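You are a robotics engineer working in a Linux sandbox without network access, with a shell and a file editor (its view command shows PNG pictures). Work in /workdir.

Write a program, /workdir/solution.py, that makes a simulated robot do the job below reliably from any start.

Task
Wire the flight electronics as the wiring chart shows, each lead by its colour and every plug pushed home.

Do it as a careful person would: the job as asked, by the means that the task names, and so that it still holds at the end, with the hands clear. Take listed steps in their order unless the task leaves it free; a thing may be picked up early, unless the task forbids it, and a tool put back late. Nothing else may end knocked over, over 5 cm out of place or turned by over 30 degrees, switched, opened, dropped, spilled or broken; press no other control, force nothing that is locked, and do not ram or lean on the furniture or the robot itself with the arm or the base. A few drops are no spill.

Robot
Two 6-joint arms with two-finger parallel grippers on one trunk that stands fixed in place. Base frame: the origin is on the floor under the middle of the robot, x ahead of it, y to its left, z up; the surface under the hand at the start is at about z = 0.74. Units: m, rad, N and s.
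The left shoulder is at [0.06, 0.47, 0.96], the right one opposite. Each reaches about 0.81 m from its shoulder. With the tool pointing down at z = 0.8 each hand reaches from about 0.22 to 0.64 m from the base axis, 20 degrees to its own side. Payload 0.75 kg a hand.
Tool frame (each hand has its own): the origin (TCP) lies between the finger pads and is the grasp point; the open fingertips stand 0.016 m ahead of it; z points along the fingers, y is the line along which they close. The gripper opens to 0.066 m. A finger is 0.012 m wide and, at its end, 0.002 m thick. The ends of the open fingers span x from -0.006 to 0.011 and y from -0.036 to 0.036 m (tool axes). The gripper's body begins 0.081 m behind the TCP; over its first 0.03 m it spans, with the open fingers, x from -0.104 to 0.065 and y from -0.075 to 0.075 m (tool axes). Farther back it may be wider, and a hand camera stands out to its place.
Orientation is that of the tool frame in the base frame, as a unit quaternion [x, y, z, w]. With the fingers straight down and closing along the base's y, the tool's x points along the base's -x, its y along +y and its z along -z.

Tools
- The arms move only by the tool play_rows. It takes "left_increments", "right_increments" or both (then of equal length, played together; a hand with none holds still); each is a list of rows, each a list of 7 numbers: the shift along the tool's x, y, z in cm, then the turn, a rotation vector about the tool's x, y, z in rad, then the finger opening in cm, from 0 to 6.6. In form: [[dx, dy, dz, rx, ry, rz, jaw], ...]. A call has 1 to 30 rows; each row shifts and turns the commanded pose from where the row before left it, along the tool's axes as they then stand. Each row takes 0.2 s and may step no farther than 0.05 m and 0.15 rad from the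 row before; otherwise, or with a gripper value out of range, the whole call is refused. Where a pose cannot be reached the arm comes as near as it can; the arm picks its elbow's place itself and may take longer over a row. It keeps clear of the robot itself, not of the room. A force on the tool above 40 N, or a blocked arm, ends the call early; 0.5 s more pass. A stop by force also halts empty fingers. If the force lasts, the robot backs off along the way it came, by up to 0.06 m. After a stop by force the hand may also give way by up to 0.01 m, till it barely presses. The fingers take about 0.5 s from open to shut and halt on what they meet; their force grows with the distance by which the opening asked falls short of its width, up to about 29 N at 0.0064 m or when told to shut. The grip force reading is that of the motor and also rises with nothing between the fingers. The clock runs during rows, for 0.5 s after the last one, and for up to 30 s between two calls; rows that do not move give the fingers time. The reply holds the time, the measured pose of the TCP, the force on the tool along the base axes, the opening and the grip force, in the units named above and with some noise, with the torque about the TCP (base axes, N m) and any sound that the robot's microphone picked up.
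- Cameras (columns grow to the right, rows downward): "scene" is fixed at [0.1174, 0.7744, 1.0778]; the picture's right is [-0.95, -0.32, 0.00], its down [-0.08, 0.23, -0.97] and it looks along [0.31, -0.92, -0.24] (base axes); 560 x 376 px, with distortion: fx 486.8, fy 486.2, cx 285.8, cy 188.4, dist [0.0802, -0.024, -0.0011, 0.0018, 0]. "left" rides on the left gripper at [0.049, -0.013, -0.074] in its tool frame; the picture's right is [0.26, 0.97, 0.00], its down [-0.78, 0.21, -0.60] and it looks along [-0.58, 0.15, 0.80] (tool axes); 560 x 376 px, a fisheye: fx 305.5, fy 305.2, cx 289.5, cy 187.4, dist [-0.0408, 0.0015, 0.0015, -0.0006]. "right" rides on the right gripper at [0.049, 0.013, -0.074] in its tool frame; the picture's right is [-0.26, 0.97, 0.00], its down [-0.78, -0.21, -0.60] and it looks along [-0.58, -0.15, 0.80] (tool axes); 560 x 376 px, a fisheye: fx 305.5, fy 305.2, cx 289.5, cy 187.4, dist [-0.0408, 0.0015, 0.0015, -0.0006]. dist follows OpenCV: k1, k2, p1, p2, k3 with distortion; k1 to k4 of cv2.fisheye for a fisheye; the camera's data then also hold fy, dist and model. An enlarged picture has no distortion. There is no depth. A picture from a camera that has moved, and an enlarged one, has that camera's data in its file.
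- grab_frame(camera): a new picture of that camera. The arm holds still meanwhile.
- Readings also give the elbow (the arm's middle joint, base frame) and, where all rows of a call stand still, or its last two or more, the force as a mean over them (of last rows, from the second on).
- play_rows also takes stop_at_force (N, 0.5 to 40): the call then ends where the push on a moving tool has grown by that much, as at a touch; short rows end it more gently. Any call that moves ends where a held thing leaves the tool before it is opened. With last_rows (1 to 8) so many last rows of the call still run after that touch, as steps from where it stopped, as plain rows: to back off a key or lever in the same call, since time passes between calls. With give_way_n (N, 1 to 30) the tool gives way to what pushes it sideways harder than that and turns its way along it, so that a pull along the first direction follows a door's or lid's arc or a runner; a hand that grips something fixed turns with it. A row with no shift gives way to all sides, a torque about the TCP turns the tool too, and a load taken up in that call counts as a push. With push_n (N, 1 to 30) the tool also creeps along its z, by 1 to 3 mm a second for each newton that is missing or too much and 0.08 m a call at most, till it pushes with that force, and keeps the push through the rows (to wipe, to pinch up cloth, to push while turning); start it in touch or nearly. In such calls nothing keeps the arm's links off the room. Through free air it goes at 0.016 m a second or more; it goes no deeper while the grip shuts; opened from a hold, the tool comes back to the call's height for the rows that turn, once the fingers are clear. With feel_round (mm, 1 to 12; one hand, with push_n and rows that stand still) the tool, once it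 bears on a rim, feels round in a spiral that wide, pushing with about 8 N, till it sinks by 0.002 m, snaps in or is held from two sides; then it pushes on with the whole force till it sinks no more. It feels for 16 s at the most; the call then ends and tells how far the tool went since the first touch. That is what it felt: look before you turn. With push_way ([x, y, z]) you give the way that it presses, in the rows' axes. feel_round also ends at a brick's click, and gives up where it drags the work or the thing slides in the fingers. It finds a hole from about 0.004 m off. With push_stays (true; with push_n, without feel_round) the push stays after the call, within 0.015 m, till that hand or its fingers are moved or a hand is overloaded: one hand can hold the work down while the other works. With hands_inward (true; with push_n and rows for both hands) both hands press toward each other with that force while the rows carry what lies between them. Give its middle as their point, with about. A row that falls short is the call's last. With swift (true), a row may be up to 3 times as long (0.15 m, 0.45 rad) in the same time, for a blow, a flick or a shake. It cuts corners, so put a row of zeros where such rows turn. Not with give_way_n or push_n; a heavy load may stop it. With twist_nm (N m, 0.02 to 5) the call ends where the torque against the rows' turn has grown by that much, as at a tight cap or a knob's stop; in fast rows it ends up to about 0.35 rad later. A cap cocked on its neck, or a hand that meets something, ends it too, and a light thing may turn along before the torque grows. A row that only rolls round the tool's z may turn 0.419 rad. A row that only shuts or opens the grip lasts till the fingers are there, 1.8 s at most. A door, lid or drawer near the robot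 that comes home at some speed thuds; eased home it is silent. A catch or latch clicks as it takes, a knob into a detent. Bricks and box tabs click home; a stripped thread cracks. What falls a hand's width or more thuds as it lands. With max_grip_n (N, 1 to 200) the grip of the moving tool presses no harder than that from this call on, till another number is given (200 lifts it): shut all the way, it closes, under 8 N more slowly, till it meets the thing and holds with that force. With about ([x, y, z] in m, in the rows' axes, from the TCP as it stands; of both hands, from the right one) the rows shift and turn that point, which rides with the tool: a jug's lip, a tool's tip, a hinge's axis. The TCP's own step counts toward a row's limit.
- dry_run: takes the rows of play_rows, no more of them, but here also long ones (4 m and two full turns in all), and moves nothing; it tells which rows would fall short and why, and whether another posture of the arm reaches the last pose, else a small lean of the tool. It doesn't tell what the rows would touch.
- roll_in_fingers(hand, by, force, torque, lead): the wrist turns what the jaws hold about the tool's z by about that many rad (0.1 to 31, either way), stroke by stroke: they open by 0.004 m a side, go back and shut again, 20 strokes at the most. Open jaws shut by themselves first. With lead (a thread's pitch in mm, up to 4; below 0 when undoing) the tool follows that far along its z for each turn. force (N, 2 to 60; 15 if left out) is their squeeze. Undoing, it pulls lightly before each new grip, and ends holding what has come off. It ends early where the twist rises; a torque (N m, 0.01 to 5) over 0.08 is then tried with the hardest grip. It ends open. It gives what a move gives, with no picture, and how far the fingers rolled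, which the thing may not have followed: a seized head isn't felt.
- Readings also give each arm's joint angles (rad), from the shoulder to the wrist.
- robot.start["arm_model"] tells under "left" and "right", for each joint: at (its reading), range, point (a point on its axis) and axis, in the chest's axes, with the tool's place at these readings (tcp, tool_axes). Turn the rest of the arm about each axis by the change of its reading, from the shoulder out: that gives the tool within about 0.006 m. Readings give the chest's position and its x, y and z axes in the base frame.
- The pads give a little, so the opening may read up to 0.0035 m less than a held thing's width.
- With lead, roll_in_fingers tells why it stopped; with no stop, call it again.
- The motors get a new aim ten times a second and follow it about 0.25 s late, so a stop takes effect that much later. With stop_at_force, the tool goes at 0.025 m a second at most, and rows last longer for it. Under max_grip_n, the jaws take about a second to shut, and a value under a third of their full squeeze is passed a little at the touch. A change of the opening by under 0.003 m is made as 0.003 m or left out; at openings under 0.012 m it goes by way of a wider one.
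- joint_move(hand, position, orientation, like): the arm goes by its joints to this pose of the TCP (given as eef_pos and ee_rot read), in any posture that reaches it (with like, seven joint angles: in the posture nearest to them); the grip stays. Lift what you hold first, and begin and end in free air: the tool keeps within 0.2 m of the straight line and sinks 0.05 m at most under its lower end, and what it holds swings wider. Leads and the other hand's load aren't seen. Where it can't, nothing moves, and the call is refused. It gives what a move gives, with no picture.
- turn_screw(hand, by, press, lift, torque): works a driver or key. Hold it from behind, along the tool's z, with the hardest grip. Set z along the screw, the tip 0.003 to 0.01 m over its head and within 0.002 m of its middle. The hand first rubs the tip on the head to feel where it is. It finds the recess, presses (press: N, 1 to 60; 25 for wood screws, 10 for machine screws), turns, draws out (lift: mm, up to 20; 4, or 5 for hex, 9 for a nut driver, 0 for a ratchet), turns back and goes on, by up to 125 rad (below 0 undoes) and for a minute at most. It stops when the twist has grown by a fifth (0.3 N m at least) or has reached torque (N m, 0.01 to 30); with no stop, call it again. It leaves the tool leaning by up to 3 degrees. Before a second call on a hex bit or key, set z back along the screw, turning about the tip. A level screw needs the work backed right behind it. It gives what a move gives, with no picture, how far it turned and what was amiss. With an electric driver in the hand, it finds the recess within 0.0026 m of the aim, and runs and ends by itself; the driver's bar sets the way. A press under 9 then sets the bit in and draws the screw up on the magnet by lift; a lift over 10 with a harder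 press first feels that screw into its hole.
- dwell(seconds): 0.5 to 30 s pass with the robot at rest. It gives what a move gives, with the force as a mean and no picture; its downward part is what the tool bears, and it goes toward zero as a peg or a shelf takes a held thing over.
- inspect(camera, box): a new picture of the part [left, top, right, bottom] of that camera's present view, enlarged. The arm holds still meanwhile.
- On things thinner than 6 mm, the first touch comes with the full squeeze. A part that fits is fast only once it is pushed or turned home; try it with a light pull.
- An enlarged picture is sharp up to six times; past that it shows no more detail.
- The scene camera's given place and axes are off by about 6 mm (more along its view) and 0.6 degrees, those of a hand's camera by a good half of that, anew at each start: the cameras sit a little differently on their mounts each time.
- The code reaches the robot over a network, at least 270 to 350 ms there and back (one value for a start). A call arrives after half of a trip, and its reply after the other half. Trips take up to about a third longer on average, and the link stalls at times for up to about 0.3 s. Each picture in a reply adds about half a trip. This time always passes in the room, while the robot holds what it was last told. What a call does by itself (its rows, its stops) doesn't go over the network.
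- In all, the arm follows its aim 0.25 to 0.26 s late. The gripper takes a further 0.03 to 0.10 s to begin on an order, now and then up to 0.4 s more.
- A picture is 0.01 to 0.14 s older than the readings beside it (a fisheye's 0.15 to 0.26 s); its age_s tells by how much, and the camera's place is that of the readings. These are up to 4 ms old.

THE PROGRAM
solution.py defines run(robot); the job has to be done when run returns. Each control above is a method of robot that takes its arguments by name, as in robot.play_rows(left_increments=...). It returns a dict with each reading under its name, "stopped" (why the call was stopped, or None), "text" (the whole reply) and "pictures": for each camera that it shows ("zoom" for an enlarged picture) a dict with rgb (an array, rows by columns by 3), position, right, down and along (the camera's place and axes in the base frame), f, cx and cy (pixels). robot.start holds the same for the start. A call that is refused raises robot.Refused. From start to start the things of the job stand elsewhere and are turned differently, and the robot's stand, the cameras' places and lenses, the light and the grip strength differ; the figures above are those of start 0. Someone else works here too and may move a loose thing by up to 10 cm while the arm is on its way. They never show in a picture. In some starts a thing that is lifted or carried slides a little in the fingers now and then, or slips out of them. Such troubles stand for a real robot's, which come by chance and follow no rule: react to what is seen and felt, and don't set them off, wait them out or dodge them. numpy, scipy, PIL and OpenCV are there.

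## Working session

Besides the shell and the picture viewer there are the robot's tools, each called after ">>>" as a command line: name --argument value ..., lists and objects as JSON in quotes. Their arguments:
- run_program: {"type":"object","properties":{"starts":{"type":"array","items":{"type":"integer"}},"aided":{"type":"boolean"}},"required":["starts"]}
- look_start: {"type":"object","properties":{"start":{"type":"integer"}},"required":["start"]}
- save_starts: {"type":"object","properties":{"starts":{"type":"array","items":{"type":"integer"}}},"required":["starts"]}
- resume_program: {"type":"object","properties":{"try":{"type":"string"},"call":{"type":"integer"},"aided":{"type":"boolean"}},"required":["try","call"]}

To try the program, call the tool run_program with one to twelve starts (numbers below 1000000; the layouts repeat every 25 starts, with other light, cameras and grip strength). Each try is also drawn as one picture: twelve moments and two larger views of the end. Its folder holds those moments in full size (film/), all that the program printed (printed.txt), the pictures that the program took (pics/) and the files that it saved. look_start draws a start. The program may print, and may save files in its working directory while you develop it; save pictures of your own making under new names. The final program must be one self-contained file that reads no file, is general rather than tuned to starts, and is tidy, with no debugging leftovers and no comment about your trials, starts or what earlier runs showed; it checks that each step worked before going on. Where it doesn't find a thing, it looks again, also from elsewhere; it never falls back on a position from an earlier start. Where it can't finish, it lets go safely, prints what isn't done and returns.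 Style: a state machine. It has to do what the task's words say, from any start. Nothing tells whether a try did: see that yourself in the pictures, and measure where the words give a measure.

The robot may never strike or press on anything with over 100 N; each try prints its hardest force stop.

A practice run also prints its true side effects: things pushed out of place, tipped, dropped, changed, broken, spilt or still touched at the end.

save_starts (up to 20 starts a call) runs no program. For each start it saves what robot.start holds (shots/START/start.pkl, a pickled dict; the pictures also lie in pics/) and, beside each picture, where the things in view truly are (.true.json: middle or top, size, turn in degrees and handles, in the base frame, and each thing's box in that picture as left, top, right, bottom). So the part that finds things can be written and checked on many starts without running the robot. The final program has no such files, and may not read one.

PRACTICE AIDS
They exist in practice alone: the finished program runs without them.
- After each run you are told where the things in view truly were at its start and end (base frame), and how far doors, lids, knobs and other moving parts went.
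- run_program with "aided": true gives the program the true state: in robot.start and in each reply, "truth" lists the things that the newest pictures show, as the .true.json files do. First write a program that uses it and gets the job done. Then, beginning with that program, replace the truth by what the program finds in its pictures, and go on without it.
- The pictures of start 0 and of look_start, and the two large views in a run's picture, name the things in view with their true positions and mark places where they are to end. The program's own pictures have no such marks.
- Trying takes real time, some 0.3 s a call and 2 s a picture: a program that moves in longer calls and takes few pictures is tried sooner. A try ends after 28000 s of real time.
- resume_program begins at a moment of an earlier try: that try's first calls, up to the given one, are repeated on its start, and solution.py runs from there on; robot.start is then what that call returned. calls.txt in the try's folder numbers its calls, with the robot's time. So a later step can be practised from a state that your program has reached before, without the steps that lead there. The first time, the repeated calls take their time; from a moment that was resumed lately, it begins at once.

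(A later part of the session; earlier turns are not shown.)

>>> run_program --starts '[175,176,177,178,179,180,181,182,183,184,185,186]'

```text
start 175: the program ran to its end; ended at 827 s after 496 calls; force stops 1, the hardest at 40 N; side effects: none; picture: runs/035_start175/film.png
truly, at the start (base frame, m): green lead middle [0.327, 0.09, 0.742]; green plug middle [0.448, 0.123, 0.745], turned -87.0 degrees; green plug middle [0.451, 0.067, 0.745], turned -87.0 degrees; blue lead middle [0.343, 0.218, 0.742]; blue plug middle [0.452, 0.275, 0.745], turned -75.0 degrees; blue plug middle [0.466, 0.221, 0.745], turned -75.0 degrees; red lead middle [0.303, -0.199, 0.742]; red plug middle [0.419, -0.157, 0.746], turned -83.0 degrees; red plug middle [0.426, -0.213, 0.746], turned -83.0 degrees; yellow lead middle [0.306, -0.08, 0.742]; yellow plug middle [0.414, -0.016, 0.746], turned -72.0 degrees; yellow plug middle [0.431, -0.069, 0.746], turned -72.0 degrees; orange lead middle [0.288, -0.428, 0.742]; orange plug middle [0.401, -0.378, 0.746], turned -79.0 degrees; orange plug middle [0.412, -0.432, 0.746], turned -79.0 degrees; white lead middle [0.325, -0.344, 0.742]
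truly, at the end (base frame, m): green lead middle [0.382, 0.129, 0.755]; green plug middle [0.498, 0.22, 0.772], turned -90.0 degrees; green plug middle [0.498, 0.048, 0.772], turned -91.0 degrees; blue lead middle [0.378, 0.07, 0.756]; blue plug middle [0.495, 0.13, 0.772], turned -90.0 degrees; blue plug middle [0.495, 0.006, 0.772], turned -90.0 degrees; red lead middle [0.394, -0.141, 0.768]; red plug middle [0.495, -0.036, 0.772], turned -89.0 degrees; red plug middle [0.496, -0.153, 0.772], turned -90.0 degrees; yellow lead middle [0.392, -0.185, 0.759]; yellow plug middle [0.497, -0.078, 0.772], turned -90.0 degrees; orange lead middle [0.377, -0.225, 0.755]; orange plug middle [0.495, -0.197, 0.773], turned -90.0 degrees; orange plug middle [0.496, -0.272, 0.773], turned -90.0 degrees; white lead middle [0.377, -0.409, 0.757]; white plug middle [0.495, -0.445, 0.773], turned -90.0 degrees

start 176: the program ran to its end; ended at 1017 s after 580 calls; force stops 0; side effects: none; picture: runs/035_start176/film.png
truly, at the start (base frame, m): green lead middle [0.329, 0.026, 0.743]; green plug middle [0.454, 0.081, 0.745], turned -76.0 degrees; green plug middle [0.441, 0.023, 0.746], turned -69.0 degrees; blue lead middle [0.386, 0.228, 0.742]; blue plug middle [0.508, 0.244, 0.745], turned -96.0 degrees; blue plug middle [0.503, 0.188, 0.745], turned -96.0 degrees; red lead middle [0.381, -0.145, 0.743]; red plug middle [0.503, -0.153, 0.746], turned -108.0 degrees; red plug middle [0.486, -0.206, 0.746], turned -108.0 degrees; yellow lead middle [0.392, -0.042, 0.743]; yellow plug middle [0.512, -0.013, 0.746], turned -86.0 degrees; yellow plug middle [0.517, -0.067, 0.746], turned -91.0 degrees; orange lead middle [0.346, -0.382, 0.742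]; orange plug middle [0.467, -0.36, 0.746], turned -93.0 degrees; orange plug middle [0.465, -0.416, 0.746], turned -93.0 degrees; white lead middle [0.283, -0.205, 0.742]
truly, at the end (base frame, m): green lead middle [0.433, 0.119, 0.757]; green plug middle [0.548, 0.22, 0.772], turned -90.0 degrees; green plug middle [0.548, 0.048, 0.772], turned -90.0 degrees; blue lead middle [0.43, 0.086, 0.755]; blue plug middle [0.545, 0.13, 0.772], turned -90.0 degrees; blue plug middle [0.545, 0.006, 0.772], turned -91.0 degrees; red lead middle [0.43, -0.108, 0.755]; red plug middle [0.546, -0.036, 0.772], turned -90.0 degrees; red plug middle [0.546, -0.153, 0.772], turned -90.0 degrees; yellow lead middle [0.44, -0.194, 0.758]; yellow plug middle [0.547, -0.078, 0.772], turned -90.0 degrees; yellow plug middle [0.547, -0.315, 0.772], turned -90.0 degrees; orange lead middle [0.427, -0.225, 0.755]; orange plug middle [0.545, -0.272, 0.773], turned -90.0 degrees; white lead middle [0.427, -0.41, 0.757]; white plug middle [0.545, -0.358, 0.773], turned -90.0 degrees

start 177: the program ran to its end; ended at 979 s after 547 calls; force stops 0; side effects: none; picture: runs/035_start177/film.png
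truly, at the start (base frame, m): green lead middle [0.362, 0.06, 0.742]; green plug middle [0.482, 0.097, 0.745], turned -86.0 degrees; green plug middle [0.486, 0.041, 0.745], turned -86.0 degrees; blue lead middle [0.393, 0.25, 0.742]; blue plug middle [0.517, 0.252, 0.745], turned -102.0 degrees; blue plug middle [0.505, 0.197, 0.745], turned -102.0 degrees; red lead middle [0.362, -0.121, 0.743]; red plug middle [0.457, -0.202, 0.746], turned -115.0 degrees; yellow lead middle [0.342, -0.091, 0.743]; yellow plug middle [0.464, -0.057, 0.746], turned -87.0 degrees; yellow plug middle [0.465, -0.11, 0.747], turned -89.0 degrees; orange lead middle [0.296, -0.37, 0.742]; orange plug middle [0.419, -0.38, 0.746], turned -108.0 degrees; orange plug middle [0.402, -0.433, 0.746], turned -108.0 degrees; white lead middle [0.31, -0.293, 0.742]; white plug middle [0.433, -0.279, 0.745], turned -97.0 degrees
truly, at the end (base frame, m): green lead middle [0.433, 0.119, 0.757]; green plug middle [0.548, 0.22, 0.772], turned -90.0 degrees; green plug middle [0.548, 0.048, 0.772], turned -90.0 degrees; blue lead middle [0.431, 0.086, 0.756]; blue plug middle [0.546, 0.13, 0.772], turned -90.0 degrees; blue plug middle [0.545, 0.006, 0.772], turned -90.0 degrees; red lead middle [0.434, -0.118, 0.755]; red plug middle [0.546, -0.036, 0.772], turned -90.0 degrees; red plug middle [0.545, -0.153, 0.773], turned -90.0 degrees; yellow lead middle [0.442, -0.184, 0.756]; yellow plug middle [0.547, -0.078, 0.772], turned -90.0 degrees; yellow plug middle [0.547, -0.315, 0.772], turned -91.0 degrees; orange lead middle [0.427, -0.225, 0.757]; orange plug middle [0.545, -0.197, 0.773], turned -90.0 degrees; orange plug middle [0.545, -0.272, 0.773], turned -90.0 degrees; white lead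 middle [0.427, -0.41, 0.756]

start 178: the program ran to its end; ended at 801 s after 486 calls; force stops 0; side effects: none; picture: runs/035_start178/film.png
truly, at the start (base frame, m): green lead middle [0.353, 0.119, 0.743]; green plug middle [0.478, 0.116, 0.746], turned -101.0 degrees; green plug middle [0.465, 0.061, 0.745], turned -105.0 degrees; blue lead middle [0.399, 0.149, 0.742]; blue plug middle [0.49, 0.232, 0.745], turned -62.0 degrees; blue plug middle [0.518, 0.183, 0.745], turned -61.0 degrees; red lead middle [0.311, -0.122, 0.742]; red plug middle [0.434, -0.129, 0.746], turned -106.0 degrees; red plug middle [0.419, -0.182, 0.746], turned -106.0 degrees; yellow lead middle [0.358, -0.019, 0.742]; yellow plug middle [0.48, 0.007, 0.746], turned -91.0 degrees; yellow plug middle [0.48, -0.049, 0.746], turned -91.0 degrees; orange lead middle [0.363, -0.467, 0.742]; orange plug middle [0.451, -0.38, 0.746], turned -58.0 degrees; orange plug middle [0.481, -0.428, 0.746], turned -58.0 degrees; white lead middle [0.339, -0.235, 0.742]
truly, at the end (base frame, m): green lead middle [0.431, 0.132, 0.757]; green plug middle [0.548, 0.22, 0.772], turned -90.0 degrees; green plug middle [0.548, 0.048, 0.772], turned -90.0 degrees; blue lead middle [0.43, 0.085, 0.755]; blue plug middle [0.545, 0.13, 0.772], turned -90.0 degrees; blue plug middle [0.545, 0.007, 0.772], turned -92.0 degrees; red lead middle [0.428, -0.103, 0.755]; red plug middle [0.546, -0.036, 0.772], turned -90.0 degrees; red plug middle [0.546, -0.153, 0.772], turned -90.0 degrees; yellow lead middle [0.439, -0.196, 0.758]; yellow plug middle [0.547, -0.078, 0.772], turned -90.0 degrees; yellow plug middle [0.547, -0.315, 0.773], turned -90.0 degrees; orange lead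 middle [0.427, -0.225, 0.755]; orange plug middle [0.545, -0.197, 0.773], turned -90.0 degrees; orange plug middle [0.545, -0.272, 0.773], turned -90.0 degrees; white lead middle [0.427, -0.409, 0.756]

start 179: the program ran to its end; ended at 1095 s after 619 calls; force stops 1, the hardest at 40 N; side effects: none; picture: runs/035_start179/film.png
truly, at the start (base frame, m): green lead middle [0.342, 0.098, 0.742]; green plug middle [0.467, 0.105, 0.745], turned -99.0 degrees; green plug middle [0.458, 0.05, 0.745], turned -99.0 degrees; blue lead middle [0.357, 0.235, 0.742]; blue plug middle [0.48, 0.234, 0.745], turned -104.0 degrees; blue plug middle [0.467, 0.18, 0.745], turned -104.0 degrees; red lead middle [0.349, -0.158, 0.742]; red plug middle [0.471, -0.174, 0.746], turned -110.0 degrees; red plug middle [0.452, -0.226, 0.746], turned -110.0 degrees; yellow lead middle [0.373, -0.057, 0.742]; yellow plug middle [0.485, 0.0, 0.746], turned -76.0 degrees; yellow plug middle [0.499, -0.054, 0.746], turned -76.0 degrees; orange lead middle [0.349, -0.443, 0.742]; orange plug middle [0.472, -0.435, 0.746], turned -99.0 degrees; orange plug middle [0.463, -0.49, 0.746], turned -99.0 degrees; white lead middle [0.37, -0.322, 0.742]
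truly, at the end (base frame, m): green lead middle [0.433, 0.119, 0.756]; green plug middle [0.547, 0.22, 0.772], turned -90.0 degrees; green plug middle [0.548, 0.048, 0.772], turned -90.0 degrees; blue lead middle [0.431, 0.085, 0.755]; blue plug middle [0.545, 0.13, 0.772], turned -90.0 degrees; blue plug middle [0.545, 0.006, 0.772], turned -90.0 degrees; red lead middle [0.428, -0.105, 0.755]; red plug middle [0.545, -0.036, 0.773], turned -89.0 degrees; red plug middle [0.546, -0.153, 0.772], turned -89.0 degrees; yellow lead middle [0.439, -0.196, 0.758]; yellow plug middle [0.547, -0.078, 0.772], turned -90.0 degrees; yellow plug middle [0.547, -0.315, 0.772], turned -90.0 degrees; orange lead middle [0.427, -0.227, 0.755]; orange plug middle [0.545, -0.197, 0.773], turned -89.0 degrees; orange plug middle [0.545, -0.272, 0.773], turned -89.0 degrees; white lead middle [0.427, -0.393, 0.756]

start 180: the program ran to its end; ended at 788 s after 477 calls; force stops 0; side effects: none; picture: runs/035_start180/film.png
truly, at the start (base frame, m): green lead middle [0.269, 0.072, 0.742]; green plug middle [0.394, 0.07, 0.745], turned -104.0 degrees; green plug middle [0.381, 0.015, 0.745], turned -104.0 degrees; blue lead middle [0.289, 0.179, 0.742]; blue plug middle [0.404, 0.224, 0.745], turned -82.0 degrees; blue plug middle [0.412, 0.169, 0.745], turned -82.0 degrees; red lead middle [0.275, -0.168, 0.742]; red plug middle [0.397, -0.147, 0.746], turned -93.0 degrees; red plug middle [0.394, -0.203, 0.746], turned -93.0 degrees; yellow lead middle [0.337, -0.107, 0.742]; yellow plug middle [0.445, -0.071, 0.746], turned -68.0 degrees; yellow plug middle [0.466, -0.123, 0.746], turned -68.0 degrees; orange lead middle [0.342, -0.454, 0.742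]; orange plug middle [0.446, -0.387, 0.746], turned -70.0 degrees; orange plug middle [0.465, -0.439, 0.746], turned -70.0 degrees; white lead middle [0.299, -0.335, 0.742]
truly, at the end (base frame, m): green lead middle [0.381, 0.133, 0.756]; green plug middle [0.498, 0.22, 0.772], turned -91.0 degrees; green plug middle [0.498, 0.048, 0.772], turned -90.0 degrees; blue lead middle [0.38, 0.084, 0.755]; blue plug middle [0.495, 0.13, 0.772], turned -90.0 degrees; blue plug middle [0.495, 0.006, 0.772], turned -90.0 degrees; red lead middle [0.382, -0.117, 0.754]; red plug middle [0.496, -0.036, 0.772], turned -89.0 degrees; red plug middle [0.495, -0.153, 0.773], turned -89.0 degrees; yellow lead middle [0.391, -0.188, 0.758]; yellow plug middle [0.497, -0.078, 0.773], turned -90.0 degrees; yellow plug middle [0.497, -0.315, 0.772], turned -90.0 degrees; orange lead middle [0.377, -0.225, 0.755]; orange plug middle [0.496, -0.197, 0.772], turned -90.0 degrees; orange plug middle [0.495, -0.272, 0.773], turned -90.0 degrees; white lead middle [0.377, -0.41, 0.756]

start 181: the program ran to its end; ended at 864 s after 494 calls; force stops 0; side effects: none; picture: runs/035_start181/film.png
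truly, at the start (base frame, m): green lead middle [0.34, 0.042, 0.742]; green plug middle [0.442, 0.114, 0.745], turned -64.0 degrees; green plug middle [0.464, 0.065, 0.745], turned -75.0 degrees; blue lead middle [0.4, 0.261, 0.742]; blue plug middle [0.524, 0.262, 0.745], turned -103.0 degrees; blue plug middle [0.511, 0.207, 0.745], turned -103.0 degrees; red lead middle [0.329, -0.152, 0.742]; red plug middle [0.452, -0.17, 0.746], turned -112.0 degrees; red plug middle [0.431, -0.222, 0.746], turned -112.0 degrees; yellow lead middle [0.358, -0.048, 0.742]; yellow plug middle [0.476, -0.007, 0.746], turned -82.0 degrees; yellow plug middle [0.482, -0.061, 0.746], turned -91.0 degrees; orange lead middle [0.276, -0.471, 0.742]; orange plug middle [0.363, -0.383, 0.746], turned -57.0 degrees; orange plug middle [0.393, -0.43, 0.746], turned -58.0 degrees; white lead middle [0.357, -0.359, 0.742]
truly, at the end (base frame, m): green lead middle [0.433, 0.119, 0.757]; green plug middle [0.548, 0.22, 0.772], turned -90.0 degrees; green plug middle [0.548, 0.048, 0.772], turned -90.0 degrees; blue lead middle [0.431, 0.086, 0.755]; blue plug middle [0.546, 0.13, 0.772], turned -90.0 degrees; blue plug middle [0.545, 0.006, 0.772], turned -90.0 degrees; red lead middle [0.428, -0.102, 0.755]; red plug middle [0.546, -0.036, 0.772], turned -90.0 degrees; red plug middle [0.546, -0.153, 0.772], turned -90.0 degrees; yellow lead middle [0.439, -0.196, 0.759]; yellow plug middle [0.547, -0.078, 0.772], turned -90.0 degrees; yellow plug middle [0.547, -0.315, 0.772], turned -90.0 degrees; orange lead middle [0.427, -0.225, 0.755]; orange plug middle [0.545, -0.197, 0.773], turned -89.0 degrees; orange plug middle [0.545, -0.272, 0.773], turned -91.0 degrees; white lead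 middle [0.427, -0.409, 0.757]

start 182: the program ran to its end; ended at 1084 s after 619 calls; force stops 1, the hardest at 40 N; side effects: none; picture: runs/035_start182/film.png
truly, at the start (base frame, m): green lead middle [0.354, 0.087, 0.742]; green plug middle [0.477, 0.114, 0.745], turned -90.0 degrees; green plug middle [0.477, 0.058, 0.745], turned -90.0 degrees; blue lead middle [0.351, 0.255, 0.742]; blue plug middle [0.471, 0.226, 0.745], turned -117.0 degrees; blue plug middle [0.445, 0.176, 0.745], turned -117.0 degrees; red lead middle [0.304, -0.188, 0.744]; red plug middle [0.413, -0.127, 0.746], turned -73.0 degrees; red plug middle [0.427, -0.185, 0.746], turned -75.0 degrees; yellow lead middle [0.392, -0.109, 0.742]; yellow plug middle [0.514, -0.082, 0.746], turned -91.0 degrees; yellow plug middle [0.514, -0.138, 0.746], turned -90.0 degrees; orange lead middle [0.328, -0.459, 0.742]; orange plug middle [0.405, -0.362, 0.746], turned -51.0 degrees; orange plug middle [0.439, -0.406, 0.746], turned -51.0 degrees; white lead middle [0.272, -0.206, 0.744]
truly, at the end (base frame, m): green lead middle [0.431, 0.132, 0.757]; green plug middle [0.548, 0.22, 0.772], turned -90.0 degrees; green plug middle [0.548, 0.048, 0.772], turned -90.0 degrees; blue lead middle [0.429, 0.084, 0.755]; blue plug middle [0.545, 0.13, 0.772], turned -90.0 degrees; blue plug middle [0.545, 0.006, 0.772], turned -91.0 degrees; red lead middle [0.428, -0.103, 0.755]; red plug middle [0.546, -0.036, 0.772], turned -90.0 degrees; red plug middle [0.545, -0.153, 0.773], turned -90.0 degrees; yellow lead middle [0.439, -0.196, 0.758]; yellow plug middle [0.547, -0.078, 0.772], turned -90.0 degrees; yellow plug middle [0.547, -0.315, 0.772], turned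 -90.0 degrees; orange lead middle [0.427, -0.225, 0.755]; orange plug middle [0.545, -0.197, 0.773], turned -90.0 degrees; orange plug middle [0.545, -0.272, 0.773], turned -91.0 degrees; white lead middle [0.427, -0.41, 0.757]

start 183: the program ran to its end; ended at 1207 s after 672 calls; force stops 0; side effects: none; picture: runs/035_start183/film.png
truly, at the start (base frame, m): green lead middle [0.386, 0.091, 0.742]; green plug middle [0.507, 0.124, 0.745], turned -88.0 degrees; green plug middle [0.509, 0.068, 0.745], turned -88.0 degrees; blue lead middle [0.345, 0.177, 0.742]; blue plug middle [0.463, 0.213, 0.745], turned -86.0 degrees; blue plug middle [0.467, 0.157, 0.745], turned -86.0 degrees; red lead middle [0.36, -0.166, 0.743]; red plug middle [0.481, -0.165, 0.746], turned -99.0 degrees; red plug middle [0.473, -0.22, 0.746], turned -104.0 degrees; yellow lead middle [0.366, -0.076, 0.743]; yellow plug middle [0.47, -0.006, 0.746], turned -69.0 degrees; yellow plug middle [0.489, -0.058, 0.746], turned -72.0 degrees; orange lead middle [0.388, -0.377, 0.743]; orange plug middle [0.506, -0.361, 0.746], turned -93.0 degrees; orange plug middle [0.51, -0.417, 0.746], turned -97.0 degrees; white lead middle [0.368, -0.303, 0.743]
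truly, at the end (base frame, m): green lead middle [0.432, 0.131, 0.755]; green plug middle [0.548, 0.22, 0.772], turned -91.0 degrees; green plug middle [0.548, 0.048, 0.772], turned -91.0 degrees; blue lead middle [0.428, 0.061, 0.754]; blue plug middle [0.545, 0.13, 0.772], turned -89.0 degrees; blue plug middle [0.544, 0.003, 0.772], turned -82.0 degrees; red lead middle [0.431, -0.111, 0.755]; red plug middle [0.545, -0.036, 0.772], turned -90.0 degrees; red plug middle [0.546, -0.153, 0.772], turned -89.0 degrees; yellow lead middle [0.444, -0.179, 0.757]; yellow plug middle [0.547, -0.078, 0.772], turned -90.0 degrees; yellow plug middle [0.547, -0.315, 0.772], turned -90.0 degrees; orange lead middle [0.427, -0.226, 0.757]; orange plug middle [0.545, -0.197, 0.773], turned -90.0 degrees; orange plug middle [0.545, -0.272, 0.773], turned -90.0 degrees; white lead middle [0.427, -0.41, 0.756]
Not done: the blue lead is not home in FLIGHT COMPUTER GPS.

start 184: the program ran to its end; ended at 824 s after 505 calls; force stops 2, the hardest at 40 N; side effects: none; picture: runs/035_start184/film.png
truly, at the start (base frame, m): green lead middle [0.367, 0.124, 0.742]; green plug middle [0.492, 0.113, 0.745], turned -105.0 degrees; green plug middle [0.475, 0.06, 0.745], turned -108.0 degrees; blue lead middle [0.322, 0.179, 0.744]; blue plug middle [0.428, 0.242, 0.745], turned -71.0 degrees; blue plug middle [0.445, 0.188, 0.745], turned -74.0 degrees; red lead middle [0.31, -0.116, 0.742]; red plug middle [0.43, -0.145, 0.746], turned -116.0 degrees; red plug middle [0.405, -0.195, 0.746], turned -116.0 degrees; yellow lead middle [0.317, -0.019, 0.742]; yellow plug middle [0.442, -0.002, 0.746], turned -95.0 degrees; yellow plug middle [0.437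, -0.058, 0.746], turned -95.0 degrees; orange lead middle [0.338, -0.452, 0.742]; orange plug middle [0.44, -0.383, 0.746], turned -69.0 degrees; orange plug middle [0.46, -0.435, 0.746], turned -69.0 degrees; white lead middle [0.389, -0.342, 0.742]
truly, at the end (base frame, m): green lead middle [0.433, 0.119, 0.756]; green plug middle [0.548, 0.22, 0.772], turned -90.0 degrees; green plug middle [0.548, 0.048, 0.772], turned -90.0 degrees; blue lead middle [0.431, 0.084, 0.755]; blue plug middle [0.545, 0.13, 0.772], turned -90.0 degrees; blue plug middle [0.545, 0.006, 0.772], turned -90.0 degrees; red lead middle [0.428, -0.102, 0.756]; red plug middle [0.545, -0.036, 0.773], turned -90.0 degrees; red plug middle [0.545, -0.153, 0.773], turned -90.0 degrees; yellow lead middle [0.439, -0.196, 0.759]; yellow plug middle [0.547, -0.078, 0.772], turned -90.0 degrees; yellow plug middle [0.547, -0.315, 0.772], turned -90.0 degrees; orange lead middle [0.427, -0.227, 0.755]; orange plug middle [0.545, -0.197, 0.773], turned -89.0 degrees; orange plug middle [0.545, -0.272, 0.773], turned -89.0 degrees; white lead middle [0.427, -0.409, 0.757]

start 185: the program ran to its end; ended at 1276 s after 696 calls; force stops 1, the hardest at 40 N; side effects: none; picture: runs/035_start185/film.png
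truly, at the start (base frame, m): green lead middle [0.276, 0.086, 0.743]; green plug middle [0.399, 0.057, 0.745], turned -117.0 degrees; green plug middle [0.373, 0.007, 0.745], turned -117.0 degrees; blue lead middle [0.284, 0.143, 0.743]; blue plug middle [0.385, 0.211, 0.745], turned -72.0 degrees; blue plug middle [0.407, 0.159, 0.745], turned -67.0 degrees; red lead middle [0.271, -0.193, 0.742]; red plug middle [0.366, -0.114, 0.746], turned -63.0 degrees; red plug middle [0.391, -0.163, 0.746], turned -63.0 degrees; yellow lead middle [0.343, -0.049, 0.742]; yellow plug middle [0.466, -0.026, 0.746], turned -92.0 degrees; yellow plug middle [0.464, -0.082, 0.746], turned -92.0 degrees; orange lead middle [0.265, -0.371, 0.744]; orange plug middle [0.386, -0.41, 0.746], turned -122.0 degrees; orange plug middle [0.351, -0.457, 0.746], turned -119.0 degrees; white lead middle [0.328, -0.386, 0.743]
truly, at the end (base frame, m): green lead middle [0.382, 0.122, 0.756]; green plug middle [0.498, 0.22, 0.772], turned -90.0 degrees; green plug middle [0.498, 0.048, 0.772], turned -91.0 degrees; blue lead middle [0.382, 0.092, 0.756]; blue plug middle [0.495, 0.13, 0.772], turned -90.0 degrees; blue plug middle [0.495, 0.006, 0.772], turned -90.0 degrees; red lead middle [0.383, -0.115, 0.755]; red plug middle [0.496, -0.036, 0.772], turned -90.0 degrees; red plug middle [0.496, -0.153, 0.772], turned -90.0 degrees; yellow lead middle [0.393, -0.181, 0.757]; yellow plug middle [0.497, -0.078, 0.772], turned -90.0 degrees; yellow plug middle [0.497, -0.315, 0.772], turned -91.0 degrees; orange lead middle [0.377, -0.225, 0.758]; orange plug middle [0.495, -0.197, 0.773], turned -91.0 degrees; orange plug middle [0.495, -0.272, 0.773], turned -91.0 degrees; white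 lead middle [0.377, -0.409, 0.757]

start 186: the program ran to its end; ended at 862 s after 494 calls; force stops 0; side effects: none; picture: runs/035_start186/film.png
truly, at the start (base frame, m): green lead middle [0.381, 0.078, 0.742]; green plug middle [0.512, 0.074, 0.745], turned -100.0 degrees; green plug middle [0.488, 0.027, 0.745], turned -107.0 degrees; blue lead middle [0.391, 0.287, 0.742]; blue plug middle [0.511, 0.259, 0.745], turned -117.0 degrees; blue plug middle [0.486, 0.208, 0.745], turned -117.0 degrees; red lead middle [0.306, -0.173, 0.742]; red plug middle [0.429, -0.158, 0.746], turned -96.0 degrees; red plug middle [0.423, -0.214, 0.746], turned -96.0 degrees; yellow lead middle [0.378, -0.009, 0.742]; yellow plug middle [0.499, -0.028, 0.746], turned -106.0 degrees; yellow plug middle [0.483, -0.082, 0.746], turned -115.0 degrees; orange lead middle [0.324, -0.423, 0.742]; orange plug middle [0.445, -0.397, 0.746], turned -91.0 degrees; orange plug middle [0.444, -0.453, 0.746], turned -91.0 degrees; white lead middle [0.286, -0.301, 0.742]
truly, at the end (base frame, m): green lead middle [0.433, 0.119, 0.757]; green plug middle [0.548, 0.22, 0.772], turned -90.0 degrees; green plug middle [0.547, 0.048, 0.772], turned -90.0 degrees; blue lead middle [0.43, 0.086, 0.755]; blue plug middle [0.545, 0.13, 0.772], turned -90.0 degrees; blue plug middle [0.545, 0.007, 0.772], turned -91.0 degrees; red lead middle [0.428, -0.104, 0.755]; red plug middle [0.546, -0.036, 0.772], turned -90.0 degrees; red plug middle [0.545, -0.153, 0.773], turned -90.0 degrees; yellow lead middle [0.439, -0.196, 0.758]; yellow plug middle [0.548, -0.078, 0.772], turned -90.0 degrees; yellow plug middle [0.547, -0.315, 0.772], turned -90.0 degrees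; orange lead middle [0.427, -0.226, 0.755]; orange plug middle [0.546, -0.197, 0.773], turned -89.0 degrees; orange plug middle [0.545, -0.272, 0.773], turned -90.0 degrees; white lead middle [0.427, -0.41, 0.757]
```

```bash
cd /workdir; cp solution.py sol_035.py; ls runs/035_start183 runs/035_start183/film; ls runs/035_start183/pics | wc -l; cat runs/035_start183/printed.txt; head -5 runs/035_start183/calls.txt | cut -c1-300; for d in runs/035_*; do echo $d $(grep -c -i "snap\|click" $d/calls.txt) $(cat $d/printed.txt | head -3); done
```

```text
runs/035_start183:
calls.txt
film
film.png
pics
printed.txt
solution.py

runs/035_start183/film:
00_0s.png
01_39s.png
02_93s.png
03_137s.png
04_195s.png
05_275s.png
06_429s.png
07_589s.png
08_728s.png
09_851s.png
10_1052s.png
11_1207s.png
406
Not done: the blue lead is not home in FLIGHT COMPUTER GPS.
1 1.7 s dwell
2 2.1 s grab_frame
3 4.1 s dwell
4 4.5 s grab_frame
5 7.1 s play_rows
runs/035_start175 0
runs/035_start176 0
runs/035_start177 0
runs/035_start178 0
runs/035_start179 0
runs/035_start180 0
runs/035_start181 0
runs/035_start182 0
runs/035_start183 0 Not done: the blue lead is not home in FLIGHT COMPUTER GPS.
runs/035_start184 0
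runs/035_start185 0
runs/035_start186 0
```

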